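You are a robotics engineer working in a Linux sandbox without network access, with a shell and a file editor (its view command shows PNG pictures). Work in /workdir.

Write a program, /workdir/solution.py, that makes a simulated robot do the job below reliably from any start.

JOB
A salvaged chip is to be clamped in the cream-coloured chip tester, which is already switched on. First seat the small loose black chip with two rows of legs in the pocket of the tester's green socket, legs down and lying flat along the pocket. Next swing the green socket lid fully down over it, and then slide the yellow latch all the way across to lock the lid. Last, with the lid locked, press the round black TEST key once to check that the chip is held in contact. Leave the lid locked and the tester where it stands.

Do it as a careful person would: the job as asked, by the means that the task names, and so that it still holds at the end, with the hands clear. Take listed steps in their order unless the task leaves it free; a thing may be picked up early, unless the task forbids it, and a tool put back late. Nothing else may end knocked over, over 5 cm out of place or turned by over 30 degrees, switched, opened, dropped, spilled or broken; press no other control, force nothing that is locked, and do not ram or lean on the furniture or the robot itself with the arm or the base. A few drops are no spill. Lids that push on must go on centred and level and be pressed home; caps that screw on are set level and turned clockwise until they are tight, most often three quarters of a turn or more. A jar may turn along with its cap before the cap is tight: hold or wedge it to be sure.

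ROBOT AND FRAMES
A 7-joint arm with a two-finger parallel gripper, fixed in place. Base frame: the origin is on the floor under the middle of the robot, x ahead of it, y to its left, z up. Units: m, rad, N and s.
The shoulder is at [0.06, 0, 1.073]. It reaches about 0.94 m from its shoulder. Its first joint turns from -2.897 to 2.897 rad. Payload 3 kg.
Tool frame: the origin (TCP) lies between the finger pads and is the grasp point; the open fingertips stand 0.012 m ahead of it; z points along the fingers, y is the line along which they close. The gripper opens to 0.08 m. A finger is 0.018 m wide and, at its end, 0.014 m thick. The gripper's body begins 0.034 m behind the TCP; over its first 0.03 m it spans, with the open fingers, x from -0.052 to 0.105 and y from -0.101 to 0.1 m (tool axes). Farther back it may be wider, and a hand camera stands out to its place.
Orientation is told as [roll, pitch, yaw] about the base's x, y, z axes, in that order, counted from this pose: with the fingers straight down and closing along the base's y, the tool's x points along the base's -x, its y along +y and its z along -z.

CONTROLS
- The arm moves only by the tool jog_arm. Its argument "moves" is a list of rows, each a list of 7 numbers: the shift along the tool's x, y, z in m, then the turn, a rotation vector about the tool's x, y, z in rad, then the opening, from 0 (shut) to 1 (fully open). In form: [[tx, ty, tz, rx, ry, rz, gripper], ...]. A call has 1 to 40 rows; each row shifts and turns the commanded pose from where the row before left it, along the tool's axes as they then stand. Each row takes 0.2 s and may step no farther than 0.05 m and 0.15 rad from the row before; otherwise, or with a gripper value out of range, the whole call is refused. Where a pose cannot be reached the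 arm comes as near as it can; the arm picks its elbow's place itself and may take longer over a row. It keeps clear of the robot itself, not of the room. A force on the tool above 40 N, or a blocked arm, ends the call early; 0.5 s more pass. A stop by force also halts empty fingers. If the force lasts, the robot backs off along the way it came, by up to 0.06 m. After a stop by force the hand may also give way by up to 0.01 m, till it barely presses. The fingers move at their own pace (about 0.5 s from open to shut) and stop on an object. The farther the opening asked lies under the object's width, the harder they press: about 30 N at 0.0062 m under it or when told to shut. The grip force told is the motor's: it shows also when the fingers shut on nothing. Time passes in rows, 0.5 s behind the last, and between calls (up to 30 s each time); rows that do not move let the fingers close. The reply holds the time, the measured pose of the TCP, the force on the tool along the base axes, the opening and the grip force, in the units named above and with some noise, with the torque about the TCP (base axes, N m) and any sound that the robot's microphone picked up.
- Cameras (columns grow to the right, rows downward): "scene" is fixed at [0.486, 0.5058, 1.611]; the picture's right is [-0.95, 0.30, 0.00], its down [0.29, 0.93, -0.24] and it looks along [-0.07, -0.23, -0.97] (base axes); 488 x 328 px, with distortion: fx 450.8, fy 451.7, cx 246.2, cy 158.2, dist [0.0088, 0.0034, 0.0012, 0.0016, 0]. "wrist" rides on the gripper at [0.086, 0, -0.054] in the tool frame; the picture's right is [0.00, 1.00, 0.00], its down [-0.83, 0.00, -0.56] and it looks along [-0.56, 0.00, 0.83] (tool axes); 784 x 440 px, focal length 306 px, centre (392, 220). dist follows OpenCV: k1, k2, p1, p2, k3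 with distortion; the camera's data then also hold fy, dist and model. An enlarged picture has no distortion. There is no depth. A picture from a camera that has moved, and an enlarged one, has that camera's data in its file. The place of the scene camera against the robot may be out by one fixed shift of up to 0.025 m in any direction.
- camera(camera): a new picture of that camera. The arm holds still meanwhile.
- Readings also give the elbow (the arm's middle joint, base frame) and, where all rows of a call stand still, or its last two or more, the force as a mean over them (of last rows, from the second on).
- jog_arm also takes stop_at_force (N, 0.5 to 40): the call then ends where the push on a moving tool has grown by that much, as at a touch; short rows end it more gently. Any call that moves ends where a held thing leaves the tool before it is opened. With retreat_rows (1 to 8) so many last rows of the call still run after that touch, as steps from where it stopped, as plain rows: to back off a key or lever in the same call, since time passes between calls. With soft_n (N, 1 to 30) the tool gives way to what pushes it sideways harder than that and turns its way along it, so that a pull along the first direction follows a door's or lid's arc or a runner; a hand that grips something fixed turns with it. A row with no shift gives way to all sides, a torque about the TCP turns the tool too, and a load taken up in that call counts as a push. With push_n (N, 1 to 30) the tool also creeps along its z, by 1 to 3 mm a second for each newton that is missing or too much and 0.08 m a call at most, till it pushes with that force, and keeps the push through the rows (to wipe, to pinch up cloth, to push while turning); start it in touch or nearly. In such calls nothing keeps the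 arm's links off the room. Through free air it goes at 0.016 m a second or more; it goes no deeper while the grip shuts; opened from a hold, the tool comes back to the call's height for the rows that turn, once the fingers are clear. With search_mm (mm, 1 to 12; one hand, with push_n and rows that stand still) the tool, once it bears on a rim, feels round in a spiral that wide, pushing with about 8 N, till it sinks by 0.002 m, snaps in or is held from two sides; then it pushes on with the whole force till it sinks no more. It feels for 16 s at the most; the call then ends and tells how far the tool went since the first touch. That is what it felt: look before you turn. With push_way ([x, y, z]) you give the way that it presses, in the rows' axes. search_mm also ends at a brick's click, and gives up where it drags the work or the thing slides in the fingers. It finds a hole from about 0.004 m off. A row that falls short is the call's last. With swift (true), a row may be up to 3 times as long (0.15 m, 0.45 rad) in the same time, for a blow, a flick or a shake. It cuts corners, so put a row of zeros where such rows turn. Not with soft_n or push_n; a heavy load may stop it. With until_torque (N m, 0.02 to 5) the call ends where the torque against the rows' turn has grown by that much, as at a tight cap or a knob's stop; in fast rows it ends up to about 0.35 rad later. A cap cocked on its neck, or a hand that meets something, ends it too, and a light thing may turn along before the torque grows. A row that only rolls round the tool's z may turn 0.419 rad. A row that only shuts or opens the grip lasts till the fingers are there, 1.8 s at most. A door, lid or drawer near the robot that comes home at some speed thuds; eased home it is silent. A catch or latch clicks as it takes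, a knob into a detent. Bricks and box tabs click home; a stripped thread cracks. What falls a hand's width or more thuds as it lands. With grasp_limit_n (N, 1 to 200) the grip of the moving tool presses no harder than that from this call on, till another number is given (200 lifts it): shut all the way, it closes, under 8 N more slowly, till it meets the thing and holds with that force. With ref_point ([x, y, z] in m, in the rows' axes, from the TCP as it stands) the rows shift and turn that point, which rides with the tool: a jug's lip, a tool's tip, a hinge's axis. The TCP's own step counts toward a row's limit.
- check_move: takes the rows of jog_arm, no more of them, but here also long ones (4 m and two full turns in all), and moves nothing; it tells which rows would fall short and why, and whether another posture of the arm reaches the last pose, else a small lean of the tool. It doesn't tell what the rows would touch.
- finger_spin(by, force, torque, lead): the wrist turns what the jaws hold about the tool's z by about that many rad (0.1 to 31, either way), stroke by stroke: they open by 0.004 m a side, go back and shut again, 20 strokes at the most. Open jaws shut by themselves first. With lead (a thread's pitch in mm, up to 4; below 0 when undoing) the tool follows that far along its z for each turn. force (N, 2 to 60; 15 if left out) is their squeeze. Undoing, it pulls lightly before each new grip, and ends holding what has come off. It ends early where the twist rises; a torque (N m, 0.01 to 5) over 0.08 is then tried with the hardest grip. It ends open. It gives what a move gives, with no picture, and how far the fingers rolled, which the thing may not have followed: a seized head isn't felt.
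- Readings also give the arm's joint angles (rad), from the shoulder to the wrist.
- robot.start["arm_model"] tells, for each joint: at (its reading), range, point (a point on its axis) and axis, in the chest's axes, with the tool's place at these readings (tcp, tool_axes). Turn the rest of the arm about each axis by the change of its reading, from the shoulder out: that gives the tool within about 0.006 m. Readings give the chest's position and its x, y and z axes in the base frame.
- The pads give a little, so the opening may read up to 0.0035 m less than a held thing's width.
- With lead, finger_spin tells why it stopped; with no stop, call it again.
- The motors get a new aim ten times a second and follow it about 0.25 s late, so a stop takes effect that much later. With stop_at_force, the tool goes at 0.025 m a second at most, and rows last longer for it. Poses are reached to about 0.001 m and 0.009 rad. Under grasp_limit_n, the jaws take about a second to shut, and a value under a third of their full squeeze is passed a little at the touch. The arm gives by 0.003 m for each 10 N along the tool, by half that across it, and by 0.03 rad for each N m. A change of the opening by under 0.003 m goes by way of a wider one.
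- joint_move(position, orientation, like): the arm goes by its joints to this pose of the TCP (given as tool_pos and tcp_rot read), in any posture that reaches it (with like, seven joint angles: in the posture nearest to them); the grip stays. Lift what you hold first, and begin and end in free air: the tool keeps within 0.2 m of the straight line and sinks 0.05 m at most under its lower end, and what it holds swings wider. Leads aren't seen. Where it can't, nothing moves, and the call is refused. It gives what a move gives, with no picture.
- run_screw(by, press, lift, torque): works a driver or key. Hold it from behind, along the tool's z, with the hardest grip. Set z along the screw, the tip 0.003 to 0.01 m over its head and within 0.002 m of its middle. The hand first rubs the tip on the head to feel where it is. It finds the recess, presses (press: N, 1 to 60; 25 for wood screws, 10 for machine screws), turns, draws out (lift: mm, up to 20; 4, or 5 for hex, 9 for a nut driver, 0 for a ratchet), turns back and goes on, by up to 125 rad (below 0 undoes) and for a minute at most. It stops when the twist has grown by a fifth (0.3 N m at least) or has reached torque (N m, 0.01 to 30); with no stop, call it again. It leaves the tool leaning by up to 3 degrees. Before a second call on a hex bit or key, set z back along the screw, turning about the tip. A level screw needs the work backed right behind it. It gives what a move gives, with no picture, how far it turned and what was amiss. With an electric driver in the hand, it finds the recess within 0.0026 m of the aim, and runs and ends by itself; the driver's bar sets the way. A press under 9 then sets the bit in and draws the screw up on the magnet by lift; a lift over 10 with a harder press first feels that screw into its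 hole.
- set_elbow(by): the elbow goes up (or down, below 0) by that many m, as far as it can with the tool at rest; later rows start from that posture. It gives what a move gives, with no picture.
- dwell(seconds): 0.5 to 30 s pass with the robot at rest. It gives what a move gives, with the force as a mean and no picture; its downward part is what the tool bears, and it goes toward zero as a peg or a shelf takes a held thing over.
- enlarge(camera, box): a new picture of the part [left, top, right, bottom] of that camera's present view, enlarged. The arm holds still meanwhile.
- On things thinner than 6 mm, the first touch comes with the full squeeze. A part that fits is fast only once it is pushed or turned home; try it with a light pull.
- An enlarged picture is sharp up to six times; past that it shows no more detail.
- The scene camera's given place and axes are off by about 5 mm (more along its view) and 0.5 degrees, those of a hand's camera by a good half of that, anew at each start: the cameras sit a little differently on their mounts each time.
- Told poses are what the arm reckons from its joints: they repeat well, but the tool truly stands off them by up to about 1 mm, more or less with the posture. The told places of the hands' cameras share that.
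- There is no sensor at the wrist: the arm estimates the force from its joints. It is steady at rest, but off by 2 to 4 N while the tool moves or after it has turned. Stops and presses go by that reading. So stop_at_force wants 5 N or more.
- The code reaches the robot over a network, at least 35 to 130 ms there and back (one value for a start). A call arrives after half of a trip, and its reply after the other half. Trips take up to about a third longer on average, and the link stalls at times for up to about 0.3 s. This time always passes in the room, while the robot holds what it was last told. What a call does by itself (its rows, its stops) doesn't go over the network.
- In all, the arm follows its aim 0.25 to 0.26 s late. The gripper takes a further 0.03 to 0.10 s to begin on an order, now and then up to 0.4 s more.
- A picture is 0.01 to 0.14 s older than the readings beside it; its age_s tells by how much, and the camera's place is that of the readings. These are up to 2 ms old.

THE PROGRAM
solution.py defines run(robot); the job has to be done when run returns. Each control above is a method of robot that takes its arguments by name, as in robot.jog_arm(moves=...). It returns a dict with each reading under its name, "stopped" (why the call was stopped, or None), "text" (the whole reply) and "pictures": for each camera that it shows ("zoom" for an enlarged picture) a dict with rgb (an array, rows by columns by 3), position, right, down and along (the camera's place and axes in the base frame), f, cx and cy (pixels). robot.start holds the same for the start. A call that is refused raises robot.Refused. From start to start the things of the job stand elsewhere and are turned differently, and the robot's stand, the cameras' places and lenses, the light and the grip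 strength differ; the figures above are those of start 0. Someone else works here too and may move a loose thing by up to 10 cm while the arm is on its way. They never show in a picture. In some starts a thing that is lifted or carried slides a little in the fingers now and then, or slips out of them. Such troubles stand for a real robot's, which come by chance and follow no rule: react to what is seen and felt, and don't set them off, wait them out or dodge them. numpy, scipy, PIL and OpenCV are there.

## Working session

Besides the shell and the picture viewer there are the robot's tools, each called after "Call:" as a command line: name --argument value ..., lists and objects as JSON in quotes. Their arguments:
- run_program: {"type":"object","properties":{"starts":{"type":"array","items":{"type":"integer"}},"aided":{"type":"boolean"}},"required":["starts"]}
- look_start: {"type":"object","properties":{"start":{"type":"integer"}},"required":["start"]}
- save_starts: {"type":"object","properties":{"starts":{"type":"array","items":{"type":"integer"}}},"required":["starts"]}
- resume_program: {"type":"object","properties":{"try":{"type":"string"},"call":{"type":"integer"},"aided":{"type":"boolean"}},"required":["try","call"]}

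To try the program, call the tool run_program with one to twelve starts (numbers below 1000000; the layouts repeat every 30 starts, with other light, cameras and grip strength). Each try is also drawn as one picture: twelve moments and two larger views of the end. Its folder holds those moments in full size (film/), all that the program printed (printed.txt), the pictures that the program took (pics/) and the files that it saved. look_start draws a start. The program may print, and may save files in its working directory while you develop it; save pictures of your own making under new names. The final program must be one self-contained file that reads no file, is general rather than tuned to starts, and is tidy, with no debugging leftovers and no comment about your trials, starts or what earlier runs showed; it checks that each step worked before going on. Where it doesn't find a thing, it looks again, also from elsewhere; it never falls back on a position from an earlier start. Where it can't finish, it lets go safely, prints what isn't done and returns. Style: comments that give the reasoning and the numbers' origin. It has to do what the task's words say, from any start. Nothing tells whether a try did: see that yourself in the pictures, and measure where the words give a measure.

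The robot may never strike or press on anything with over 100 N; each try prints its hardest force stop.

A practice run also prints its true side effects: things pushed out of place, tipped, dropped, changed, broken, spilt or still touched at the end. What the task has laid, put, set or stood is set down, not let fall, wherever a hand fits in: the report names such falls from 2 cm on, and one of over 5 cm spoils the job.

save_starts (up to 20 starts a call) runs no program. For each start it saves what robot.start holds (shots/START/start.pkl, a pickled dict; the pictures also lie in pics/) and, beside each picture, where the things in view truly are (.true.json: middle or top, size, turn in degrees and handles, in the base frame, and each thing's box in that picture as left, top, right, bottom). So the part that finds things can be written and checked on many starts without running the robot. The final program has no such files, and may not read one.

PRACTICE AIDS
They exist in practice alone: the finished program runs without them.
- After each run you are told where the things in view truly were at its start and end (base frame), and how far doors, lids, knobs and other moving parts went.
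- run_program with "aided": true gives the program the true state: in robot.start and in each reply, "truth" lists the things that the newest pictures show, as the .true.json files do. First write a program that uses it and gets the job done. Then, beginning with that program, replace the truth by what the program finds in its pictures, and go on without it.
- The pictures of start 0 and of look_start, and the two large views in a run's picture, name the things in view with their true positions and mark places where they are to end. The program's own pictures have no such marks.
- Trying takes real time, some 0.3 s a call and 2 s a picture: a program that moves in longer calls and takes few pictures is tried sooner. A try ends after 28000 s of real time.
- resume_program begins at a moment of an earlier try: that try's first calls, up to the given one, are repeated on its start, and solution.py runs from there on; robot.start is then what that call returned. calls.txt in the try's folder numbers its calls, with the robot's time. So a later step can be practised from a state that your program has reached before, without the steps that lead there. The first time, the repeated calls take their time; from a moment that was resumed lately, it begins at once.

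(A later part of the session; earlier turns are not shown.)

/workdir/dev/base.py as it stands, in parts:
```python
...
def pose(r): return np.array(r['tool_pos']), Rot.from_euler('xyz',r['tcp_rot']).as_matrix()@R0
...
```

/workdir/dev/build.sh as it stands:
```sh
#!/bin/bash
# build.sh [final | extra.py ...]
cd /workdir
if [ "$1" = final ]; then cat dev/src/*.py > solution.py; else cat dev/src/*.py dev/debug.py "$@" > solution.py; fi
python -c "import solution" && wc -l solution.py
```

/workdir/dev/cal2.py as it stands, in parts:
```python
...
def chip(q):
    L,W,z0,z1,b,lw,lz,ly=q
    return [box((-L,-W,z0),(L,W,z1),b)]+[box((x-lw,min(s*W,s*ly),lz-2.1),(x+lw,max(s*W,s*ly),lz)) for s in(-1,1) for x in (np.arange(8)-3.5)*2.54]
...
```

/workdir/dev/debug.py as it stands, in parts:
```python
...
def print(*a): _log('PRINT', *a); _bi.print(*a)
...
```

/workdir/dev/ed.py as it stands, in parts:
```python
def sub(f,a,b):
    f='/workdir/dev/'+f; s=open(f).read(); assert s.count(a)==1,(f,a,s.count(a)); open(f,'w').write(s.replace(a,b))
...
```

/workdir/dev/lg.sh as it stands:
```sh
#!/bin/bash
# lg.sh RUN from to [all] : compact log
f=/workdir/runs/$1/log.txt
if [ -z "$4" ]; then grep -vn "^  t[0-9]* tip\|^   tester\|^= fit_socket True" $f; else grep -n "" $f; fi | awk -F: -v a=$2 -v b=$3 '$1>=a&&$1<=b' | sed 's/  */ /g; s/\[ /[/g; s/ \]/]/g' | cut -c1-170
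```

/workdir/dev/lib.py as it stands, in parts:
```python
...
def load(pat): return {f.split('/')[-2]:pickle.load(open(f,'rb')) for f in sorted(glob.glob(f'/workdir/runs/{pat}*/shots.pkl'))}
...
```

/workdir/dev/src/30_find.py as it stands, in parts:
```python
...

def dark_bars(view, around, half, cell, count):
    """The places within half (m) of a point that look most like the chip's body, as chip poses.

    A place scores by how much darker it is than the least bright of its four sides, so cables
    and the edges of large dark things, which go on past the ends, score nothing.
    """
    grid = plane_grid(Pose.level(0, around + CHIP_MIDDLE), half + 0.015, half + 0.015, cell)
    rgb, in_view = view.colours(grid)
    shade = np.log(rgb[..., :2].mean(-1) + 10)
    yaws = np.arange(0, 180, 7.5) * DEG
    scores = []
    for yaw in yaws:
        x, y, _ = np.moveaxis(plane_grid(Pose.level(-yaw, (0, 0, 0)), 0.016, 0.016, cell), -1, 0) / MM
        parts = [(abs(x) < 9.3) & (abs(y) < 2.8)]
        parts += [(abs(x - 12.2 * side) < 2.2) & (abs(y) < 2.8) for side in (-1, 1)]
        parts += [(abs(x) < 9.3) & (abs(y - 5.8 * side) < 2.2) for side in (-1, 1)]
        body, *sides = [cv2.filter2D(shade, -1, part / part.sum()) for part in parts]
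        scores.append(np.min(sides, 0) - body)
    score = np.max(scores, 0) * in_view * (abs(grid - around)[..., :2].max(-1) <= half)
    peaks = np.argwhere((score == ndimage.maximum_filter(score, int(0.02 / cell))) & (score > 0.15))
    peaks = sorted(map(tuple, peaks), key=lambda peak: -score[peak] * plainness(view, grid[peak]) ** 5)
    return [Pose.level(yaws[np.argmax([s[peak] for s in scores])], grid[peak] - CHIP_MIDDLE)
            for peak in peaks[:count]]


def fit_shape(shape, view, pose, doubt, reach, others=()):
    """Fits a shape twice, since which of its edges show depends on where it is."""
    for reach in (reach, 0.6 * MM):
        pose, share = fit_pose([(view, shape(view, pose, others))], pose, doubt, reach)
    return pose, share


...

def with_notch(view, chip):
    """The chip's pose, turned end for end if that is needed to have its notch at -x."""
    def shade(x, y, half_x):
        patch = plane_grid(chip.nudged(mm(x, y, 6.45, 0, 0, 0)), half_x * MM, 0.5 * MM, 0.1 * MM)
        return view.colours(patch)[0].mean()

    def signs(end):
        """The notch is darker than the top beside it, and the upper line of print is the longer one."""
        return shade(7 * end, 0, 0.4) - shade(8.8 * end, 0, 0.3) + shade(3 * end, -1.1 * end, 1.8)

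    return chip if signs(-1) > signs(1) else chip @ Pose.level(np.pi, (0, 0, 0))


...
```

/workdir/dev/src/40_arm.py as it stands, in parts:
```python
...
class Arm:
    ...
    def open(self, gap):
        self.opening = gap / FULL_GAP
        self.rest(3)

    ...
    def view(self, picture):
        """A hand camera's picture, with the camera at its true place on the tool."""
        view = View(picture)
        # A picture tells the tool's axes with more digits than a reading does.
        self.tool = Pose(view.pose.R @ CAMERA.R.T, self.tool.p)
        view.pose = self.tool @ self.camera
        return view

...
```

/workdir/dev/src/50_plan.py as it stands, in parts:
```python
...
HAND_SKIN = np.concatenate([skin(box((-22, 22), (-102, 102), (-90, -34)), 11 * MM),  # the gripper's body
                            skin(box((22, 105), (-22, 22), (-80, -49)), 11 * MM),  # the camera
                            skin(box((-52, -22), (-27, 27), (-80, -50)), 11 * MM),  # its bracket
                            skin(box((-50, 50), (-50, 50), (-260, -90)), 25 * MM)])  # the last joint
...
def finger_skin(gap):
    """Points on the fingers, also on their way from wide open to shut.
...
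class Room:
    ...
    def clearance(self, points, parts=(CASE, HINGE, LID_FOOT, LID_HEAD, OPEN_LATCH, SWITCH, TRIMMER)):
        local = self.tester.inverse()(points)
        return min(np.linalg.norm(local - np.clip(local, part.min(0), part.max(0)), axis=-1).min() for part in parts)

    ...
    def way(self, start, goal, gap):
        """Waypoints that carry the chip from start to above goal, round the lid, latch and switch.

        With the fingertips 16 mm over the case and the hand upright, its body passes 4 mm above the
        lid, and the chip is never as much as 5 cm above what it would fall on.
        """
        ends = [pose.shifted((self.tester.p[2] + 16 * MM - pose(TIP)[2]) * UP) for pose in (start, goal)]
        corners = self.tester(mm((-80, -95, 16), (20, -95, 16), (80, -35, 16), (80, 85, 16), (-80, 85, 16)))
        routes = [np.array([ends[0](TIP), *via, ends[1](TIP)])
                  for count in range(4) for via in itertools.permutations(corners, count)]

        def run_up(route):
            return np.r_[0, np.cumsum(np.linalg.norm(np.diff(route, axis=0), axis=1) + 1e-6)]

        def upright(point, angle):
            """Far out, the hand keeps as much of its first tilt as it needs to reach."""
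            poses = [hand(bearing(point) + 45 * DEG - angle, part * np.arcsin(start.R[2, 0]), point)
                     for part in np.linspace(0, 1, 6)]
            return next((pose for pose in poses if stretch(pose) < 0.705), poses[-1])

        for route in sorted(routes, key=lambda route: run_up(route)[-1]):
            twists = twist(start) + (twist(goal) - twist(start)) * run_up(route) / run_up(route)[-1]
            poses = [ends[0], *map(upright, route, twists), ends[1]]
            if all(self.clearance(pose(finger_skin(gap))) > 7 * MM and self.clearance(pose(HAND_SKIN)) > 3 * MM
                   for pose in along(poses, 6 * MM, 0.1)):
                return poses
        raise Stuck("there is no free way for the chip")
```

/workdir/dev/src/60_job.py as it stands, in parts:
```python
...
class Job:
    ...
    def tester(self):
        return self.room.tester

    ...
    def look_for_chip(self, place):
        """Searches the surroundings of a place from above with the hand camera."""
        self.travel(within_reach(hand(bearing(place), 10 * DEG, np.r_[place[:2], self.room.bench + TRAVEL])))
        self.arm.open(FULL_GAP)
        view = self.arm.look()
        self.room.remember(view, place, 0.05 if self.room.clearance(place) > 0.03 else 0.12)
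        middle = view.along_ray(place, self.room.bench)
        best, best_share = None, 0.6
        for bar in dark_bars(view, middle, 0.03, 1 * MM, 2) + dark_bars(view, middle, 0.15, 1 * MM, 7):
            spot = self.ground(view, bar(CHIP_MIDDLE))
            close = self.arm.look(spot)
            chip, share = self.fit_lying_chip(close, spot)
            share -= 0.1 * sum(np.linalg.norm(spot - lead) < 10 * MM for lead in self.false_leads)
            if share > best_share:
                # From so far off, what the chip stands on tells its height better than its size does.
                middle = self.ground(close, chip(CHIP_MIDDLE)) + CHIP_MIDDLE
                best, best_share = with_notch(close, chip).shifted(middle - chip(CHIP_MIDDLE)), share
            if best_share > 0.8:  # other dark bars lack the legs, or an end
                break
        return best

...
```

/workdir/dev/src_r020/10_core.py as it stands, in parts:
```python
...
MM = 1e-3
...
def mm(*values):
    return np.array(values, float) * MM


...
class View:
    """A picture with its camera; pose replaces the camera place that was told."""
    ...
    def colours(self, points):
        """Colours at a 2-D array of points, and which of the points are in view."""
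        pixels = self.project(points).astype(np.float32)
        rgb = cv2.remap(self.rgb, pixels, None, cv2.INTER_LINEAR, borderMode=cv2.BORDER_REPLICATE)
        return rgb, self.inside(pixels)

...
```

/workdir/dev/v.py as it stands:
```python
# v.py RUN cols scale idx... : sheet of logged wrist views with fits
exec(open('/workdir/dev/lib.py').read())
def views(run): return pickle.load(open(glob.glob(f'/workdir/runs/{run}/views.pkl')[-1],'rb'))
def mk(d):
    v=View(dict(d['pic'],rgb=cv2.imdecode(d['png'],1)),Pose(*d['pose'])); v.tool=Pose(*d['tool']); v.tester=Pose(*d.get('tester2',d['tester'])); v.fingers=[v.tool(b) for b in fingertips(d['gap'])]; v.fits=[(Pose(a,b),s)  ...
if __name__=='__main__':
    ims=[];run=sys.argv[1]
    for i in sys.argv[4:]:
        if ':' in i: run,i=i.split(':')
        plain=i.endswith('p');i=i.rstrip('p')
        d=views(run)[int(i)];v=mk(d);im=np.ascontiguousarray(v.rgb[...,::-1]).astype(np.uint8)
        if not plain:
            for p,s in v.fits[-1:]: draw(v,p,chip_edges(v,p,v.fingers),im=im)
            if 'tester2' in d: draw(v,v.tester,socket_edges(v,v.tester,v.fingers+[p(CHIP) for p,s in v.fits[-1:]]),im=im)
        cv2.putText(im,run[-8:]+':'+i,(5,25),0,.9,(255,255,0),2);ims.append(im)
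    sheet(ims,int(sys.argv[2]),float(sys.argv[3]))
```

View /workdir/dev/m.png

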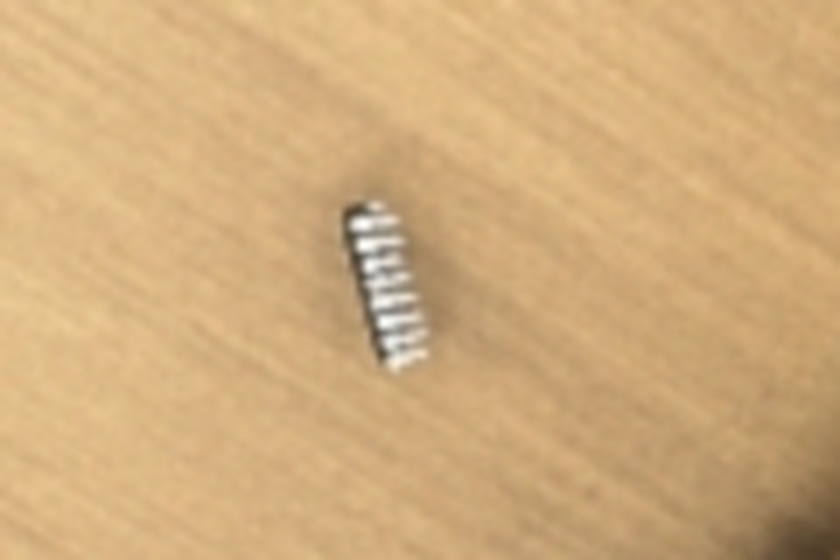

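```bash
cd /workdir && cat runs/021_start13/printed.txt; dev/lg.sh 021_start13 68 130 a | tail -42; ls dev/*.py; cat dev/t10.py
```

```text
Done: find the tester.
let go at [6.0, 5.0, 14.0, -8.0]
Once more: the chip has slipped out of the fingers.
Stopped: there is no free way for the chip. Not done: seat the chip, shut the lid, lock the latch, check the contact with TEST.
87:VIEW 10
88:= fit_chip ([38.74 2.01 -0.46 -0. -0. -124.44], 0.2192)
89:= fit_chip ([40.3 -1.36 0.6 55.16 -3.15 -120.15], 0.189)
90: t83 tip [5.6 5. 145.4] tilt 9.8 w 79.9 F [-0.5 0.6 1.1] 
91:VIEW 11
92:= fit_chip ([11.41 6.64 3.77 0. 0. -179.91], 0.5534)
93:= fit_chip ([14.04 7.22 4.49 -53.77 5.47 151.56], 0.1727)
94: t86 tip [5.6 5. 145.4] tilt 9.8 w 79.9 F [-0.4 0.4 1.6] 
95:VIEW 12
96:= fit_chip ([-1.84 -43.65 -1.54 0.1 -0.03 146.9], 1)
97:= look_for_chip [-1.47 -43.7 0. -0.1 0.03 -33.1]
98:> pick
99:GRIP (Grip ends=True seat=True tilt=-5 tip=[0. 0.44 2.97] cost=0.3, 2.557) [-1.46 -43.69 0. 0. 0. -33.1] 0.5106
100: t89 tip [-0.8 -42.4 146.1] tilt -5.1 w 79.9 F [0.2 2.2 0.6] 
101: t90 tip [-2.3 -44.6 112.5] tilt -4.9 w 79.9 F [-1.5 1.7 1.4] 
102: t93 tip [-2.2 -44.6 112.8] tilt -4.9 w 25.9 F [-1.7 2. 0.6] 
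103: t96 tip [-1.1 -43.4 47.9] tilt -4.9 w 25.9 F [0.1 1.4 -0.7] 
104: t97 tip [-1. -43.5 48.2] tilt -4.9 w 25.9 F [0.2 1.5 -1.] 
105:VIEW 13
106:= fit_chip ([-1.67 -43.6 0.08 -0.14 -0.01 -32.96], 0.9718)
107:= look_again [-1.67 -43.6 0.08 -0.14 -0.01 -32.96]
108: t100 tip [-1.2 -43.2 11.6] tilt -5.1 w 25.9 F [0.6 -2.1 0.5] 
109: t101 tip [-1.1 -43.2 11.5] tilt -5.1 w 25.9 F [0.5 -1.7 0.2] 
110:VIEW 14
111:= fit_chip ([-1.79 -43.88 0.17 -0.03 -0.03 -32.9], 0.9747)
112:= look_again [-1.79 -43.88 0.17 -0.03 -0.03 -32.9]
113: t102 tip [-1.3 -43.5 5.1] tilt -5.1 w 25.9 F [1. 0.4 -0.8] 
114: t103 tip [-1.6 -43.6 2.9] tilt -5.1 w 25.9 F [0.7 0.6 0.2] 
115: t106 tip [-1.6 -43.6 2.9] tilt -5.1 w 18.5 F [0.3 0.8 0.2] 
116:> insert
117:> carry
118: t107 tip [-1.5 -43.4 16.7] tilt -5.1 w 18.5 F [0. 0.2 0.3] chip [-1.66 -43.7 13.97 -0.03 -0.03 -32.9]
119:PRINT Stopped: there is no free way for the chip. Not done: seat the chip, shut the lid, lock the latch, check the contact with TEST.
120:> set_down
121:= free_spot [-126.66 -44.15 -34. 0. 0. -32.9]
122:> carry
123: t108 tip [-1.4 -43.3 16.6] tilt -5.1 w 18.5 F [0. 0. 0.4] chip [-1.56 -43.6 13.87 -0.03 -0.03 -32.9]
124: t110 tip [-1.8 -43. 2.7] tilt -5.1 w 18.5 F [-1.2 0.5 1.2] stopped in row 5: the force on the tool changed by as much as was aske chip [-1.96 -43.3 -0.03 -0.03 -0.03
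125:> let_go
126: t111 tip [-1.9 -43.1 3.] tilt -5.1 w 26.4 F [-0.6 0. 1.] 
127: t113 tip [-1.7 -43.2 27.7] tilt -5.1 w 26.4 F [0.7 1.3 0.5] 
128: t114 tip [-2.3 -42.7 146.1] tilt -5.1 w 26.4 F [-1.4 0.9 -1.] 
dev/base.py
dev/cal2.py
dev/cal3.py
dev/cal4.py
dev/cal5.py
dev/cal_pad.py
dev/debug.py
dev/ed.py
dev/ins.py
dev/lib.py
dev/mkx.py
dev/mm.py
dev/mont.py
dev/old.py
dev/sm.py
dev/summ.py
dev/t1.py
dev/t10.py
dev/t11.py
dev/t12.py
dev/t13.py
dev/t14.py
dev/t15.py
dev/t2.py
dev/t3.py
dev/t4.py
dev/t5.py
dev/t6.py
dev/t7.py
dev/t8.py
dev/t9.py
dev/v.py
dev/x1.py
dev/x_drop.py
dev/x_gen.py
exec(open('/workdir/dev/lib.py').read())
for n in range(30):
    st=pickle.load(open(f'shots/{n}/start.pkl','rb')); th={t['name']:t for t in json.load(open(f'shots/{n}/pics/000_scene.true.json'))['things']}
    v=View(st['pictures']['scene']); t=th.get('test socket'); c=th['logic chip']
    s,p=find_tester(v,v.along_ray(v.pose([0,0,1]),.774),.6,np.arange(0,360,7.5)*DEG,4e-3)
    v.pose=v.pose.shifted(t['top']-p.p);T=Pose.level(t['yaw']*DEG,t['top']);C=Pose.level(c['yaw']*DEG,c['centre'][:2]+[.74])
    R=Room(T);R.remember(v,T.p,.13);t0=time.process_time()
    g,cost=R.safest_grip(C,grips())
    if g is None: print(n,'none');continue
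    tool=C@g.pose;o=f'{n} head {np.arctan2(-g.pose.R[0,1],g.pose.R[1,1])/DEG:.0f} tip {(g.pose(TIP)*1e3).round(1)} ends {g.by_ends} seat {g.can_seat} tilt {np.arcsin(tool.R[2,0])/DEG:.0f} cost {g.cost:.1f} {cost:.1f} stretch {stretch(tool):.3f} tw {twist(tool):.1f}'
    try:
        if not g.can_seat:
            S=R.free_spot(C,g);w=R.way(tool,S@g.pose,(.0185 if g.by_ends else .008));o+=f' spot {(T.inverse()(C.p)[:2]*1e3).round()}>{(T.inverse()(S.p)[:2]*1e3).round()} {len(w)}';C=S;g,cost=R.safest_grip(C,grips());o+=f' {g.can_seat}'
        w=R.way(C@g.pose,T@hand(90*DEG,0,mm(15,-36,16)),(.0185 if g.by_ends else .008));o+=f' way {len(w)-4}'
    except Stuck as e:o+=str(e)
    print(o,round(time.process_time()-t0,1))
```

```bash
cd /workdir && cat dev/ed.py && cp -r dev/src dev/src_r021 && cat > /tmp/e1.py <<'E'
exec(open('/workdir/dev/ed.py').read())
sub(P,'''        for route in sorted(routes, key=lambda route: run_up(route)[-1]):
''','''        # A chip that has fallen close to the latch or the switch leaves less margin from the outset.
        for margin, route in itertools.product(mm(7, 3, 0), sorted(routes, key=lambda route: run_up(route)[-1])):
''')
sub(P,'''            if all(self.clearance(pose(finger_skin(gap))) > 7 * MM and self.clearance(pose(HAND_SKIN)) > 3 * MM
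''','''            if all(self.clearance(pose(finger_skin(gap))) > margin and self.clearance(pose(HAND_SKIN)) > 0.43 * margin
''')
E
python /tmp/e1.py
cat > dev/t16.py <<'E'
# interior darkness of fitted chips in all logged far close-ups
exec(open('/workdir/dev/v.py').read().split("if __name__")[0])
def inner(view,chip):
    line=chip(mm(*itertools.product(np.linspace(-8,8,33),[0],[5.9])))
    return np.percentile(view.colours(line[None])[0][0].mean(-1),70)/np.percentile(view.rgb[::4,::4].mean(-1),90)
rows=[]
for f in sorted(glob.glob('runs/01[6-9]*/views.pkl')+glob.glob('runs/02*/views.pkl')):
    for i,d in enumerate(pickle.load(open(f,'rb'))):
        if d.get('fits') and not d['held']:
            s=max(x[2] for x in d['fits'])
            if s>.5:
                v=mk(d);p,s=max(v.fits,key=lambda x:x[1]);rows.append((inner(v,p),s,f.split('/')[1],i))
rows.sort()
print(len(rows))
print('high share:',np.percentile([r[0] for r in rows if r[1]>.85],[0,50,90,99,100]))
for r in rows:
    if r[0]>.33 or r[1]<.8: print('%.2f %.2f %s:%d'%r,end=' | ')
E
python dev/t16.py
```

```text
def sub(f,a,b):
    f='/workdir/dev/'+f; s=open(f).read(); assert s.count(a)==1,(f,a,s.count(a)); open(f,'w').write(s.replace(a,b))
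def span(f,a,b,new):
    f='/workdir/dev/'+f; s=open(f).read(); i=s.index(a); j=s.index(b,i) if b else len(s); open(f,'w').write(s[:i]+new+s[j:])
C,S,F,A,P,J=['src/'+n+'.py' for n in('10_core','20_shapes','30_find','40_arm','50_plan','60_job')]
359
high share: [0.04 0.28 0.4  0.55 0.7 ]
0.04 0.80 021_start29:12 | 0.06 0.53 020_start29:8 | 0.06 0.67 020_start29:20 | 0.06 0.72 020_start29:19 | 0.11 0.76 019_start24:9 | 0.13 0.66 020_start29:450 | 0.13 0.51 021_start29:24 | 0.13 0.64 021_start29:69 | 0.14 0.64 019_start0:34 | 0.14 0.63 020_start0:12 | 0.14 0.76 021_start29:11 | 0.15 0.61 020_start29:11 | 0.15 0.60 020_start29:10 | 0.16 0.59 020_start29:455 | 0.16 0.67 019_start0:55 | 0.16 0.65 019_start0:37 | 0.16 0.65 019_start0:63 | 0.16 0.65 019_start0:59 | 0.17 0.65 019_start0:48 | 0.17 0.65 019_start0:44 | 0.17 0.65 019_start0:51 | 0.17 0.56 020_start11:8 | 0.17 0.65 019_start0:41 | 0.17 0.67 019_start0:67 | 0.18 0.75 021_start21:15 | 0.19 0.54 021_start29:16 | 0.21 0.64 020_start29:186 | 0.22 0.65 020_start29:197 | 0.22 0.62 020_start29:183 | 0.22 0.68 020_start29:194 | 0.23 0.58 020_start29:193 | 0.30 0.55 021_start29:20 | 0.31 0.74 017_start18:3 | 0.31 0.79 021_start21:19 | 0.33 0.77 016_start2:3 | 0.33 0.94 018_start8:25 | 0.33 1.00 016_start20:12 | 0.33 1.00 021_start24:9 | 0.34 1.00 016_start14:5 | 0.35 1.00 020_start11:18 | 0.35 1.00 019_start13:11 | 0.35 0.92 017_start23:3 | 0.35 0.72 016_start16:13 | 0.35 0.99 019_start29:18 | 0.36 1.00 018_start8:12 | 0.36 1.00 017_start23:7 | 0.36 0.51 021_start29:76 | 0.36 1.00 019_start22:3 | 0.37 1.00 017_start22:3 | 0.37 0.97 019_start0:9 | 0.37 1.00 018_start8:19 | 0.37 0.98 016_start17:4 | 0.37 0.95 018_start8:17 | 0.37 0.95 018_start8:3 | 0.37 0.98 018_start8:8 | 0.37 1.00 021_start21:34 | 0.38 1.00 021_start24:13 | 0.38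 1.00 016_start14:11 | 0.38 1.00 019_start29:20 | 0.38 0.96 020_start11:3 | 0.39 0.98 018_start8:22 | 0.39 0.97 021_start24:7 | 0.39 0.72 016_start16:12 | 0.39 0.95 019_start11:3 | 0.39 0.92 021_start24:3 | 0.39 0.95 018_start8:10 | 0.39 1.00 016_start2:7 | 0.40 0.95 018_start8:24 | 0.40 0.94 018_start8:15 | 0.40 0.97 021_start13:3 | 0.40 0.93 016_start14:7 | 0.41 0.92 019_start24:3 | 0.41 0.89 016_start20:3 | 0.41 0.91 017_start24:3 | 0.41 1.00 021_start24:29 | 0.41 0.72 021_start29:77 | 0.42 0.61 021_start29:80 | 0.42 0.97 020_start13:3 | 0.42 1.00 016_start16:14 | 0.42 0.93 016_start14:3 | 0.42 0.98 019_start13:3 | 0.42 0.55 021_start13:11 | 0.43 0.98 017_start27:7 | 0.43 0.92 016_start16:16 | 0.44 1.00 017_start28:12 | 0.44 0.97 017_start28:3 | 0.44 0.51 021_start29:68 | 0.44 1.00 016_start16:3 | 0.45 0.53 021_start29:39 | 0.45 0.99 017_start28:7 | 0.46 0.96 017_start28:11 | 0.46 0.98 016_start20:6 | 0.47 1.00 017_start19:6 | 0.47 1.00 017_start27:3 | 0.47 0.99 019_start22:11 | 0.47 1.00 019_start22:7 | 0.48 0.93 017_start28:15 | 0.49 0.53 016_start16:11 | 0.51 1.00 021_start24:11 | 0.54 0.92 021_start21:20 | 0.56 0.52 017_start28:9 | 0.56 0.92 021_start21:24 | 0.56 0.55 016_start16:7 | 0.63 0.90 021_start21:23 | 0.67 0.55 021_start29:54 | 0.70 0.90 021_start21:16 | 0.76 0.58 021_start29:41 | 0.76 0.66 021_start29:70 | 0.76 0.55 021_start29:51 | 0.77 0.55 020_start29:285 | 0.80 0.73 021_start29:66 | 0.81 0.74 021_start29:37 | 0.82 0.53 020_start29:136 | 0.83 0.70 021_start29:43 | 0.83 0.66 020_start29:287 | 0.83 0.55 019_start0:19 | 0.84 0.63 021_start29:53 | 0.84 0.81 020_start29:277 | 0.84 0.52 020_start29:392 | 0.86 0.50 020_start29:216 | 0.86 0.57 021_start29:23 | 0.87 0.76 021_start29:17 | 0.87 0.70 019_start0:15 | 0.92 0.59 020_start29:87 | 0.94 0.51 020_start29:265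 | 0.95 0.70 020_start29:271 | 0.95 0.70 020_start29:301 | 
```

```bash
cd /workdir && cat > /tmp/e2.py <<'E'
exec(open('/workdir/dev/ed.py').read())
sub(F,'''    A place scores by how much darker it is than the least bright of its four sides, so cables
    and the edges of large dark things, which go on past the ends, score nothing.
''','''    A place scores by how much darker it is than the least bright of its four sides, so cables
    and the edges of large dark things, which go on past the ends, score nothing. A chip on its
    side shows mostly glinting legs: it scores in the same way by being less brown than the wood.
''')
sub(F,'''    shade = np.log(rgb[..., :2].mean(-1) + 10)
''','''    looks = np.log(np.stack([rgb[..., :2].mean(-1) + 10, np.maximum(rgb[..., 0] - rgb[..., 2], 0) + 60], -1))
''')
sub(F,'''cv2.filter2D(shade, -1, part / part.sum())''','''cv2.filter2D(looks, -1, part / part.sum())''')
sub(F,'''        scores.append(np.min(sides, 0) - body)
''','''        scores.append((np.min(sides, 0) - body).max(-1))
''')
sub(F,'''def with_notch(view, chip):
''','''def paleness(view, chip):
    """How bright the chip's spine is, against the bright parts of the picture. Gloss brings it to 0.6."""
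    spine = chip(mm(*itertools.product(np.linspace(-8, 8, 33), [0], [5.9])))
    return np.percentile(view.colours(spine[None])[0].mean(-1), 70) / np.percentile(view.rgb.mean(-1), 90)


def with_notch(view, chip):
''')
sub(J,'''            share -= 0.1 * sum(np.linalg.norm(spot - lead) < 10 * MM for lead in self.false_leads)
''','''            if chip:  # the display's frame has much the same outline, but is pale inside
                share -= 1.5 * max(0, paleness(close, chip) - 0.6)
            share -= 0.1 * sum(np.linalg.norm(spot - lead) < 10 * MM for lead in self.false_leads)
''')
E
python /tmp/e2.py
cat > dev/t17.py <<'E'
# rank of the true chip among dark_bars, new vs old
exec(open('/workdir/dev/v.py').read().split("if __name__")[0])
new=dark_bars; src=open('dev/src_r021/30_find.py').read(); exec(src[src.index('def dark_bars'):src.index('def fit_shape')]); old=dark_bars
def rank(bars,p,tol): return next((i for i,b in enumerate(bars) if np.linalg.norm((b.p-p)[:2])<tol),-1)
o=[]
for n in range(30):
    st=pickle.load(open(f'shots/{n}/start.pkl','rb')); th={t['name']:t for t in json.load(open(f'shots/{n}/pics/000_scene.true.json'))['things']}
    v=View(st['pictures']['scene']); t=th.get('test socket'); c=th['logic chip']
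    o.append(tuple(rank(f(v,np.r_[t['top'][:2],.74],.5,1.5e-3,6),np.array(c['centre']),.045) for f in (old,new)))
print(o)
v=mk(views('021_start29')[13]);p=v.tester(mm(127,-76,-34))
print([rank(f(v,p,h,1e-3,7),p,.015) for f in (old,new) for h in (.03,.15)])
E
python dev/t17.py
```

```text
[(0, 0), (3, 3), (0, 0), (0, 0), (1, 1), (0, 0), (0, 0), (0, 0), (0, 0), (0, 0), (0, 0), (0, 0), (0, 0), (0, 0), (0, 0), (0, 0), (0, 0), (0, 0), (0, 0), (0, 0), (0, 0), (0, 0), (0, 0), (0, 0), (0, 0), (0, 0), (0, 0), (0, 0), (0, 0), (0, 0)]
[-1, -1, 0, 0]
```

```bash
cd /workdir && dev/build.sh
```

```text
1446 solution.py
```

Call:
run_program --starts '[85,31,35,44,45,56]'

```text
start 85: the program ran to its end; ended at 236 s after 157 calls; force stops 2, the hardest at 40 N; side effects: none; picture: runs/022_start85/film.png
truly, at the start (base frame, m): logic chip middle [0.611, 0.709, 0.743], turned -68.0 degrees; test socket top [0.595, 0.35, 0.774], turned -90.0 degrees; test socket lid middle [0.617, 0.35, 0.806], turned to 100.0 degrees (shut 0.0, open 100.0); test socket latch middle [0.576, 0.383, 0.785], slid to 0.0 (shut 0.007, open 0.0); test key middle [0.538, 0.315, 0.776], slid to -0.0 (shut 0.0, open 0.002); used perfboard middle [0.69, -0.2, 0.741], turned -90.0 degrees; red test lead middle [0.744, -0.068, 0.747]; black test lead middle [0.745, 0.018, 0.747]
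truly, at the end (base frame, m): test socket top [0.595, 0.349, 0.774], turned -90.0 degrees; test socket lid middle [0.588, 0.349, 0.783], turned to -0.0 degrees (shut 0.0, open 100.0); test socket latch middle [0.576, 0.375, 0.785], slid to 0.007 (shut 0.007, open 0.0); test key middle [0.538, 0.314, 0.776], slid to -0.0 (shut 0.0, open 0.002); supply trimmer middle [0.596, 0.305, 0.777], turned to 120.0 degrees (shut 0.0, open 240.0); chip tester switch middle [0.535, 0.374, 0.779], slid to 0.01 (shut 0.0, open 0.01); chip tester middle [0.59, 0.349, 0.763], turned -90.0 degrees; hot plate dial middle [0.856, 0.25, 0.771], turned to 0.0 degrees (shut 0.0, open 180.0); small blue board middle [0.874, 0.415, 0.742], turned -84.0 degrees; spare circuit board middle [0.74, 0.645, 0.761], turned -90.0 degrees; dusty filter middle [0.928, 0.52, 0.848], turned -90.0 degrees; fume fan switch middle [0.905, 0.49, 0.759], slid to 0.0 (shut 0.0, open 0.01); hot plate middle [0.93, 0.29, 0.781], turned -90.0 degrees; perfboard middle [0.874, 0.55, 0.741], turned -90.0 degrees; fume fan middle [0.95, 0.52, 0.821], turned -90.0 degrees; green pump nozzle middle [0.729, 0.732, 0.75], turned -3.0 degrees
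truly, parts that move: test socket lid turns from 0 (shut) to 100 (open) degrees: 100 at the start, 0 to 100 on the way, -0 at the end; test socket latch slides from 7 (shut) to 0 (open) mm: 0 at the start, 0 to 7 on the way, 7 at the end; test key slides from 0 (shut) to 2 (open) mm: -0 at the start, -0 to -0 on the way, -0 at the end; chip tester switch slides from 0 (shut) to 10 (open) mm: 10 at the start, 10 to 10 on the way, 10 at the end; fume fan switch slides from 0 (shut) to 10 (open) mm: 0 at the start, 0 to 0 on the way, 0 at the end; supply trimmer turns from 0 (shut) to 240 (open) degrees: 120 at the start, 120 to 120 on the way, 120 at the end; green pump release button slides from 0 (shut) to 2 (open) mm: -0 at the start, -0 to -0 on the way, -0 at the end; green pump plunger slides from 0 (shut) to 26 (open) mm: -0 at the start, -0 to -0 on the way, -0 at the end
Done: find the tester.
Once more: the chip has slipped out of the fingers.
Done: seat the chip.
Done: shut the lid.
Done: lock the latch.
Done: check the contact with TEST.

start 31: the program ran to its end; ended at 528 s after 329 calls; force stops 0; side effects: none; picture: runs/022_start31/film.png
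truly, at the start (base frame, m): logic chip middle [0.512, 0.269, 0.743], turned 172.0 degrees; test socket top [0.545, 0.35, 0.774], turned -90.0 degrees; test socket lid middle [0.567, 0.35, 0.806], turned to 100.0 degrees (shut 0.0, open 100.0); test socket latch middle [0.526, 0.383, 0.785], slid to 0.0 (shut 0.007, open 0.0); test key middle [0.488, 0.315, 0.776], slid to -0.0 (shut 0.0, open 0.002); chip tester switch middle [0.485, 0.375, 0.779], slid to 0.01 (shut 0.0, open 0.01); chip tester middle [0.54, 0.35, 0.763], turned -90.0 degrees; supply trimmer middle [0.546, 0.306, 0.777], turned to 120.0 degrees (shut 0.0, open 240.0)
truly, at the end (base frame, m): test socket top [0.545, 0.349, 0.774], turned -90.0 degrees; test socket lid middle [0.538, 0.349, 0.783], turned to -0.0 degrees (shut 0.0, open 100.0); test socket latch middle [0.526, 0.375, 0.785], slid to 0.007 (shut 0.007, open 0.0); test key middle [0.488, 0.314, 0.776], slid to -0.0 (shut 0.0, open 0.002); supply trimmer middle [0.546, 0.305, 0.777], turned to 120.0 degrees (shut 0.0, open 240.0); chip tester switch middle [0.485, 0.374, 0.779], slid to 0.01 (shut 0.0, open 0.01); chip tester middle [0.54, 0.349, 0.763], turned -90.0 degrees; hot plate dial middle [0.807, 0.25, 0.771], turned to 0.0 degrees (shut 0.0, open 180.0); spare circuit board middle [0.69, 0.645, 0.761], turned -90.0 degrees; dusty filter middle [0.878, 0.52, 0.848], turned -90.0 degrees; fume fan switch middle [0.855, 0.49, 0.759], slid to 0.0 (shut 0.0, open 0.01); hot plate middle [0.88, 0.29, 0.781], turned -90.0 degrees; perfboard middle [0.824, 0.55, 0.741], turned -90.0 degrees; fume fan middle [0.9, 0.52, 0.821], turned -90.0 degrees; green pump nozzle middle [0.679, 0.732, 0.75], turned -3.0 degrees; hot plate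 cord middle [0.961, 0.402, 0.75]
truly, parts that move: test socket lid turns from 0 (shut) to 100 (open) degrees: 100 at the start, -0 to 100 on the way, -0 at the end; test socket latch slides from 7 (shut) to 0 (open) mm: 0 at the start, 0 to 7 on the way, 7 at the end; test key slides from 0 (shut) to 2 (open) mm: -0 at the start, -0 to -0 on the way, -0 at the end; chip tester switch slides from 0 (shut) to 10 (open) mm: 10 at the start, 10 to 10 on the way, 10 at the end; supply trimmer turns from 0 (shut) to 240 (open) degrees: 120 at the start, 120 to 120 on the way, 120 at the end; hot plate dial turns from 0 (shut) to 180 (open) degrees: 0 at the start, 0 to 0 on the way, 0 at the end; fume fan switch slides from 0 (shut) to 10 (open) mm: 0 at the start, 0 to 0 on the way, 0 at the end; multimeter dial turns from 0 (shut) to 120 (open) degrees: 0 at the start, 0 to 0 on the way, 0 at the end
Done: find the tester.
Once more: the chip no longer lies where it did.
Once more: the chip has slipped out of the fingers.
Once more: the chip has slipped out of the fingers.
Done: seat the chip.
Done: shut the lid.
Done: lock the latch.
Done: check the contact with TEST.

start 35: the program ran to its end; ended at 201 s after 133 calls; force stops 0; side effects: none; picture: runs/022_start35/film.png
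truly, at the start (base frame, m): logic chip middle [0.697, 0.38, 0.743], turned -158.0 degrees; test socket top [0.595, 0.35, 0.774], turned -90.0 degrees; test socket lid middle [0.617, 0.35, 0.806], turned to 100.0 degrees (shut 0.0, open 100.0); test socket latch middle [0.576, 0.383, 0.785], slid to 0.0 (shut 0.007, open 0.0); test key middle [0.538, 0.315, 0.776], slid to -0.0 (shut 0.0, open 0.002); chip tester switch middle [0.535, 0.375, 0.779], slid to 0.01 (shut 0.0, open 0.01); chip tester middle [0.59, 0.35, 0.763], turned -90.0 degrees; supply trimmer middle [0.596, 0.306, 0.777], turned to 120.0 degrees (shut 0.0, open 240.0)
truly, at the end (base frame, m): test socket top [0.595, 0.349, 0.774], turned -90.0 degrees; test socket lid middle [0.588, 0.349, 0.783], turned to -0.0 degrees (shut 0.0, open 100.0); test socket latch middle [0.576, 0.375, 0.785], slid to 0.007 (shut 0.007, open 0.0); test key middle [0.538, 0.314, 0.776], slid to -0.0 (shut 0.0, open 0.002); supply trimmer middle [0.596, 0.305, 0.777], turned to 120.0 degrees (shut 0.0, open 240.0); chip tester switch middle [0.535, 0.374, 0.779], slid to 0.01 (shut 0.0, open 0.01); chip tester middle [0.59, 0.349, 0.763], turned -90.0 degrees; hot plate dial middle [0.857, 0.25, 0.771], turned to 0.0 degrees (shut 0.0, open 180.0); small blue board middle [0.874, 0.415, 0.742], turned -84.0 degrees; spare circuit board middle [0.74, 0.645, 0.761], turned -90.0 degrees; dusty filter middle [0.928, 0.52, 0.848], turned -90.0 degrees; fume fan switch middle [0.905, 0.49, 0.759], slid to 0.0 (shut 0.0, open 0.01); perfboard middle [0.874, 0.55, 0.741], turned -90.0 degrees; hot plate middle [0.93, 0.29, 0.781], turned -90.0 degrees; fume fan middle [0.95, 0.52, 0.821], turned -90.0 degrees; green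 pump nozzle middle [0.729, 0.732, 0.75], turned -3.0 degrees
truly, parts that move: test socket lid turns from 0 (shut) to 100 (open) degrees: 100 at the start, -0 to 100 on the way, -0 at the end; test socket latch slides from 7 (shut) to 0 (open) mm: 0 at the start, 0 to 7 on the way, 7 at the end; test key slides from 0 (shut) to 2 (open) mm: -0 at the start, -0 to -0 on the way, -0 at the end; chip tester switch slides from 0 (shut) to 10 (open) mm: 10 at the start, 10 to 10 on the way, 10 at the end; supply trimmer turns from 0 (shut) to 240 (open) degrees: 120 at the start, 120 to 120 on the way, 120 at the end; hot plate dial turns from 0 (shut) to 180 (open) degrees: 0 at the start, 0 to 0 on the way, 0 at the end; fume fan switch slides from 0 (shut) to 10 (open) mm: 0 at the start, 0 to 0 on the way, 0 at the end
Done: find the tester.
Done: seat the chip.
Done: shut the lid.
Done: lock the latch.
Done: check the contact with TEST.

start 44: the program ran to its end; ended at 256 s after 155 calls; force stops 0; side effects: none; picture: runs/022_start44/film.png
truly, at the start (base frame, m): logic chip middle [0.145, 0.865, 0.743], turned 116.0 degrees; test socket top [0.208, 0.633, 0.774], turned -45.0 degrees; test socket lid middle [0.224, 0.649, 0.806], turned to 100.0 degrees (shut 0.0, open 100.0); test socket latch middle [0.172, 0.643, 0.785], slid to 0.0 (shut 0.007, open 0.0); test key middle [0.193, 0.568, 0.776], slid to -0.0 (shut 0.0, open 0.002); supply trimmer middle [0.24, 0.603, 0.777], turned to 120.0 degrees (shut 0.0, open 240.0); chip tester switch middle [0.148, 0.608, 0.779], slid to 0.01 (shut 0.0, open 0.01); chip tester middle [0.205, 0.629, 0.763], turned -45.0 degrees; black test lead middle [0.549, 0.504, 0.747]
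truly, at the end (base frame, m): test socket top [0.209, 0.633, 0.774], turned -45.0 degrees; test socket lid middle [0.203, 0.627, 0.783], turned to -0.0 degrees (shut 0.0, open 100.0); test socket latch middle [0.177, 0.638, 0.785], slid to 0.007 (shut 0.007, open 0.0); test key middle [0.193, 0.568, 0.776], slid to -0.0 (shut 0.0, open 0.002); supply trimmer middle [0.241, 0.602, 0.777], turned to 120.0 degrees (shut 0.0, open 240.0); chip tester switch middle [0.149, 0.608, 0.779], slid to 0.01 (shut 0.0, open 0.01); chip tester middle [0.205, 0.629, 0.763], turned -45.0 degrees; hot plate dial middle [0.464, 0.747, 0.771], turned to 0.0 degrees (shut 0.0, open 180.0); small blue board middle [0.36, 0.876, 0.742], turned -39.0 degrees; spare circuit board middle [0.108, 0.957, 0.761], turned -47.0 degrees; dusty filter middle [0.323, 0.988, 0.848], turned -45.0 degrees; fume fan switch middle [0.328, 0.951, 0.759], slid to 0.0 (shut 0.0, open 0.01); perfboard middle [0.264, 0.972, 0.741], turned -45.0 degrees; hot plate middle [0.488, 0.828, 0.781], turned -45.0 degrees; fume fan middle [0.339, 1.004, 0.821], turned -45.0 degrees; green pump nozzle middle [0.033, 0.998, 0.75], turned 42.0 degrees
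truly, parts that move: test socket lid turns from 0 (shut) to 100 (open) degrees: 100 at the start, -0 to 100 on the way, -0 at the end; test socket latch slides from 7 (shut) to 0 (open) mm: 0 at the start, 0 to 7 on the way, 7 at the end; test key slides from 0 (shut) to 2 (open) mm: -0 at the start, -0 to -0 on the way, -0 at the end; supply trimmer turns from 0 (shut) to 240 (open) degrees: 120 at the start, 120 to 120 on the way, 120 at the end; chip tester switch slides from 0 (shut) to 10 (open) mm: 10 at the start, 10 to 10 on the way, 10 at the end; hot plate dial turns from 0 (shut) to 180 (open) degrees: 0 at the start, 0 to 0 on the way, 0 at the end; fume fan switch slides from 0 (shut) to 10 (open) mm: 0 at the start, 0 to 0 on the way, 0 at the end
Done: find the tester.
Once more: the fingers missed the chip.
Done: seat the chip.
Done: shut the lid.
Done: lock the latch.
Done: check the contact with TEST.

start 45: the program ran to its end; ended at 184 s after 130 calls; force stops 0; side effects: none; picture: runs/022_start45/film.png
truly, at the start (base frame, m): logic chip middle [0.535, 0.441, 0.743], turned 42.0 degrees; test socket top [0.595, 0.35, 0.774], turned -90.0 degrees; test socket lid middle [0.617, 0.35, 0.806], turned to 100.0 degrees (shut 0.0, open 100.0); test socket latch middle [0.576, 0.383, 0.785], slid to 0.0 (shut 0.007, open 0.0); test key middle [0.538, 0.315, 0.776], slid to -0.0 (shut 0.0, open 0.002); supply trimmer middle [0.596, 0.306, 0.777], turned to 120.0 degrees (shut 0.0, open 240.0); chip tester switch middle [0.535, 0.375, 0.779], slid to 0.01 (shut 0.0, open 0.01); black test lead middle [0.745, 0.018, 0.747]; chip tester middle [0.59, 0.35, 0.763], turned -90.0 degrees; red test lead middle [0.744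, -0.068, 0.747]
truly, at the end (base frame, m): test socket top [0.595, 0.35, 0.774], turned -90.0 degrees; test socket lid middle [0.588, 0.35, 0.783], turned to -0.0 degrees (shut 0.0, open 100.0); test socket latch middle [0.576, 0.376, 0.785], slid to 0.007 (shut 0.007, open 0.0); test key middle [0.538, 0.315, 0.776], slid to -0.0 (shut 0.0, open 0.002); supply trimmer middle [0.596, 0.306, 0.777], turned to 120.0 degrees (shut 0.0, open 240.0); chip tester switch middle [0.535, 0.375, 0.779], slid to 0.01 (shut 0.0, open 0.01); chip tester middle [0.59, 0.35, 0.763], turned -90.0 degrees; hot plate dial middle [0.856, 0.25, 0.771], turned to 0.0 degrees (shut 0.0, open 180.0); small blue board middle [0.874, 0.415, 0.742], turned -84.0 degrees; spare circuit board middle [0.74, 0.645, 0.761], turned -90.0 degrees; dusty filter middle [0.928, 0.52, 0.848], turned -90.0 degrees; fume fan switch middle [0.905, 0.49, 0.759], slid to 0.0 (shut 0.0, open 0.01); perfboard middle [0.874, 0.55, 0.741], turned -90.0 degrees; hot plate middle [0.93, 0.29, 0.781], turned -90.0 degrees; fume fan middle [0.95, 0.52, 0.821], turned -90.0 degrees; green pump nozzle middle [0.729, 0.732, 0.75], turned -3.0 degrees
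truly, parts that move: test socket lid turns from 0 (shut) to 100 (open) degrees: 100 at the start, -0 to 100 on the way, -0 at the end; test socket latch slides from 7 (shut) to 0 (open) mm: 0 at the start, 0 to 7 on the way, 7 at the end; test key slides from 0 (shut) to 2 (open) mm: -0 at the start, -0 to -0 on the way, -0 at the end; supply trimmer turns from 0 (shut) to 240 (open) degrees: 120 at the start, 120 to 120 on the way, 120 at the end; chip tester switch slides from 0 (shut) to 10 (open) mm: 10 at the start, 10 to 10 on the way, 10 at the end; hot plate dial turns from 0 (shut) to 180 (open) degrees: 0 at the start, 0 to 0 on the way, 0 at the end; fume fan switch slides from 0 (shut) to 10 (open) mm: 0 at the start, 0 to 0 on the way, 0 at the end
Done: find the tester.
Done: seat the chip.
Done: shut the lid.
Done: lock the latch.
Done: check the contact with TEST.

start 56: the program ran to its end; ended at 134 s after 94 calls; force stops 1, the hardest at 40 N; side effects: none; picture: runs/022_start56/film.png
truly, at the start (base frame, m): logic chip middle [0.611, 0.508, 0.743], turned -45.0 degrees; test socket top [0.595, 0.4, 0.774], turned -90.0 degrees; test socket lid middle [0.617, 0.4, 0.806], turned to 100.0 degrees (shut 0.0, open 100.0); test socket latch middle [0.576, 0.433, 0.785], slid to 0.0 (shut 0.007, open 0.0); test key middle [0.538, 0.365, 0.776], slid to -0.0 (shut 0.0, open 0.002); chip tester switch middle [0.535, 0.425, 0.779], slid to 0.01 (shut 0.0, open 0.01); supply trimmer middle [0.596, 0.356, 0.777], turned to 120.0 degrees (shut 0.0, open 240.0); chip tester middle [0.59, 0.4, 0.763], turned -90.0 degrees
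truly, at the end (base frame, m): test socket top [0.595, 0.399, 0.774], turned -90.0 degrees; test socket lid middle [0.588, 0.399, 0.783], turned to -0.0 degrees (shut 0.0, open 100.0); test socket latch middle [0.576, 0.425, 0.785], slid to 0.007 (shut 0.007, open 0.0); test key middle [0.538, 0.364, 0.776], slid to -0.0 (shut 0.0, open 0.002); supply trimmer middle [0.596, 0.355, 0.777], turned to 120.0 degrees (shut 0.0, open 240.0); chip tester switch middle [0.535, 0.424, 0.779], slid to 0.01 (shut 0.0, open 0.01); chip tester middle [0.59, 0.399, 0.763], turned -90.0 degrees; hot plate dial middle [0.856, 0.3, 0.771], turned to 0.0 degrees (shut 0.0, open 180.0); small blue board middle [0.874, 0.465, 0.742], turned -84.0 degrees; spare circuit board middle [0.74, 0.695, 0.761], turned -90.0 degrees; dusty filter middle [0.928, 0.57, 0.848], turned -90.0 degrees; fume fan switch middle [0.905, 0.54, 0.759], slid to 0.0 (shut 0.0, open 0.01); perfboard middle [0.874, 0.6, 0.741], turned -90.0 degrees; hot plate middle [0.93, 0.34, 0.781], turned -90.0 degrees; fume fan middle [0.95, 0.57, 0.821], turned -90.0 degrees; green pump nozzle middle [0.729, 0.782, 0.75], turned -3.0 degrees
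truly, parts that move: test socket lid turns from 0 (shut) to 100 (open) degrees: 100 at the start, -0 to 100 on the way, -0 at the end; test socket latch slides from 7 (shut) to 0 (open) mm: 0 at the start, 0 to 7 on the way, 7 at the end; test key slides from 0 (shut) to 2 (open) mm: -0 at the start, -0 to -0 on the way, -0 at the end; chip tester switch slides from 0 (shut) to 10 (open) mm: 10 at the start, 10 to 10 on the way, 10 at the end; supply trimmer turns from 0 (shut) to 240 (open) degrees: 120 at the start, 120 to 120 on the way, 120 at the end; hot plate dial turns from 0 (shut) to 180 (open) degrees: 0 at the start, 0 to 0 on the way, 0 at the end; fume fan switch slides from 0 (shut) to 10 (open) mm: 0 at the start, 0 to 0 on the way, 0 at the end
Done: find the tester.
Done: seat the chip.
Done: shut the lid.
Done: lock the latch.
Done: check the contact with TEST.
```

```bash
cd /workdir && for s in 85 56; do grep -n "stopped in" runs/022_start$s/log.txt | sed 's/  */ /g' | cut -c1-200; done; grep -n "PRINT\|^>\|GRIP" runs/022_start85/log.txt | cut -c1-130 | tr '\n' ';'; echo; grep -n "PRINT\|^>\|GRIP" runs/022_start31/log.txt | cut -c1-100| tr '\n' ';'; echo; grep -n "PRINT\|^>\|GRIP" runs/022_start44/log.txt | cut -c1-100| tr '\n' ';'
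```

```text
48: t46 tip [-334.6 30. -28.1] tilt 44.9 w 56.6 F [-0.6 -2.2 1.8] stopped in row 1: the force on the tool passed its limit at 40 N (the 
83: t84 tip [-317.6 36.9 -28.2] tilt 44.9 w 80.0 F [0.1 0.8 0.4] stopped in row 8: the force on the tool passed its limit at 40 N (the 
192: t202 tip [ -0.4 -10.1 10.7] tilt 0.2 w 0.0 F [ 0. -0.4 2.1] stopped in row 29: the force on the tool changed by as much as was ask heard: thud 
87: t72 tip [-0.3 0.7 4.2] tilt -5.9 w 32.6 F [0.3 1. 3.4] stopped in row 1: the force on the tool passed its limit at 40 N (the 
18:PRINT Done: find the tester.;19:> look_for_chip;30:> pick;31:GRIP (Grip ends=True seat=False tilt=45 tip=[26.77  3.54  5.8 ] cost=9.6, 15.07) [-358.71   16.01  -34.      0.      0.     21.;49:> set_down;51:> carry;53:PRINT Once more: the chip has slipped out of the fingers.;54:> look_for_chip;65:> pick;66:GRIP (Grip ends=True seat=False tilt=45 tip=[26.77  3.54  5.8 ] cost=10.1, 12.47) [-341.54   22.65  -34.      0.      0.     22;89:> set_down;91:> carry;99:> let_go;102:> look_for_chip;113:> pick;114:GRIP (Grip ends=True seat=True tilt=-9 tip=[0.   0.78 3.42] cost=0.0, 0) [-242.07  -15.14  -34.      0.      0.    -21.52] 0.6;132:> insert;133:> carry;150:> lower_into_pocket;176:> let_go;186:PRINT Done: seat the chip.;198:PRINT Done: shut the lid.;211:PRINT Done: lock the latch.;221:PRINT Done: check the contact with TEST.;
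17:PRINT Done: find the tester.;18:> look_for_chip;29:> pick;30:GRIP (Grip ends=True seat=False tilt=-9 tip=[-0.   -0.78  3.42] cost=4.0, 4.293) [ 80.46 -33.15 -;49:> set_down;51:> carry;59:> let_go;62:> look_for_chip;73:> pick;74:GRIP (Grip ends=True seat=True tilt=-9 tip=[0.   0.78 3.42] cost=0.0, 0) [ 130.46  -32.6   -34.  ;82:PRINT Once more: the chip no longer lies where it did.;83:> look_for_chip;94:> pick;95:GRIP (Grip ends=True seat=False tilt=-9 tip=[0.2  0.76 3.42] cost=5.0, 5.128) [ 226.31  -26.6   -;112:> set_down;114:> carry;122:> let_go;125:> look_for_chip;136:> pick;137:GRIP (Grip ends=True seat=True tilt=-13 tip=[0.   1.12 3.86] cost=0.3, 0.2667) [ 201.16  -28.12 ;155:> insert;156:> carry;162:PRINT Once more: the chip has slipped out of the fingers.;181:> look_for_chip;193:> pick;194:GRIP (Grip ends=True seat=True tilt=-17 tip=[0.   1.46 4.3 ] cost=29.6, 29.59) [155.55 -10.21 -3;213:> set_down;215:> carry;223:> let_go;226:> look_for_chip;238:> pick;239:GRIP (Grip ends=True seat=True tilt=-17 tip=[0.   1.46 4.3 ] cost=13.3, 13.29) [173.8  -36.28 -3;258:> set_down;260:> carry;268:> let_go;271:> look_for_chip;283:> pick;284:GRIP (Grip ends=True seat=True tilt=-17 tip=[0.   1.46 4.3 ] cost=13.7, 13.75) [173.94 -35.16 -3;304:> set_down;306:> carry;314:> let_go;317:> look_for_chip;328:> pick;329:GRIP (Grip ends=True seat=True tilt=-5 tip=[0.   0.44 2.97] cost=0.3, 0.2667) [196.37 -34.51 -34;351:> insert;352:> carry;358:PRINT Once more: the chip has slipped out of the fingers.;377:> look_for_chip;388:> pick;389:GRIP (Grip ends=True seat=True tilt=-9 tip=[0.   0.78 3.42] cost=0.5, 0.5) [179.94 -36.78 -34.  ;406:> insert;407:> carry;422:> lower_into_pocket;440:> let_go;450:PRINT Done: seat the chip.;462:PRINT Done: shut the lid.;475:PRINT Done: lock the latch.;485:PRINT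 Done: check the contact with TEST.;
20:PRINT Done: find the tester.;21:> look_for_chip;32:> pick;33:GRIP (Grip ends=True seat=False tilt=45 tip=[ 1.77 -3.06  5.8 ] cost=9.6, 14.03) [-207.94  118.72;53:> let_go;56:PRINT Once more: the fingers missed the chip.;57:> look_for_chip;69:> pick;70:GRIP (Grip ends=False seat=False tilt=45 tip=[ 10.8  -26.65   5.8 ] cost=11.6, 20.39) [-212.75  1;92:> set_down;94:> carry;102:> let_go;105:> look_for_chip;116:> pick;117:GRIP (Grip ends=True seat=True tilt=-9 tip=[0.   0.78 3.42] cost=0.0, 0) [-167.59   51.11  -34. ;134:> insert;135:> carry;152:> lower_into_pocket;174:> let_go;184:PRINT Done: seat the chip.;196:PRINT Done: shut the lid.;209:PRINT Done: lock the latch.;219:PRINT Done: check the contact with TEST.;
```

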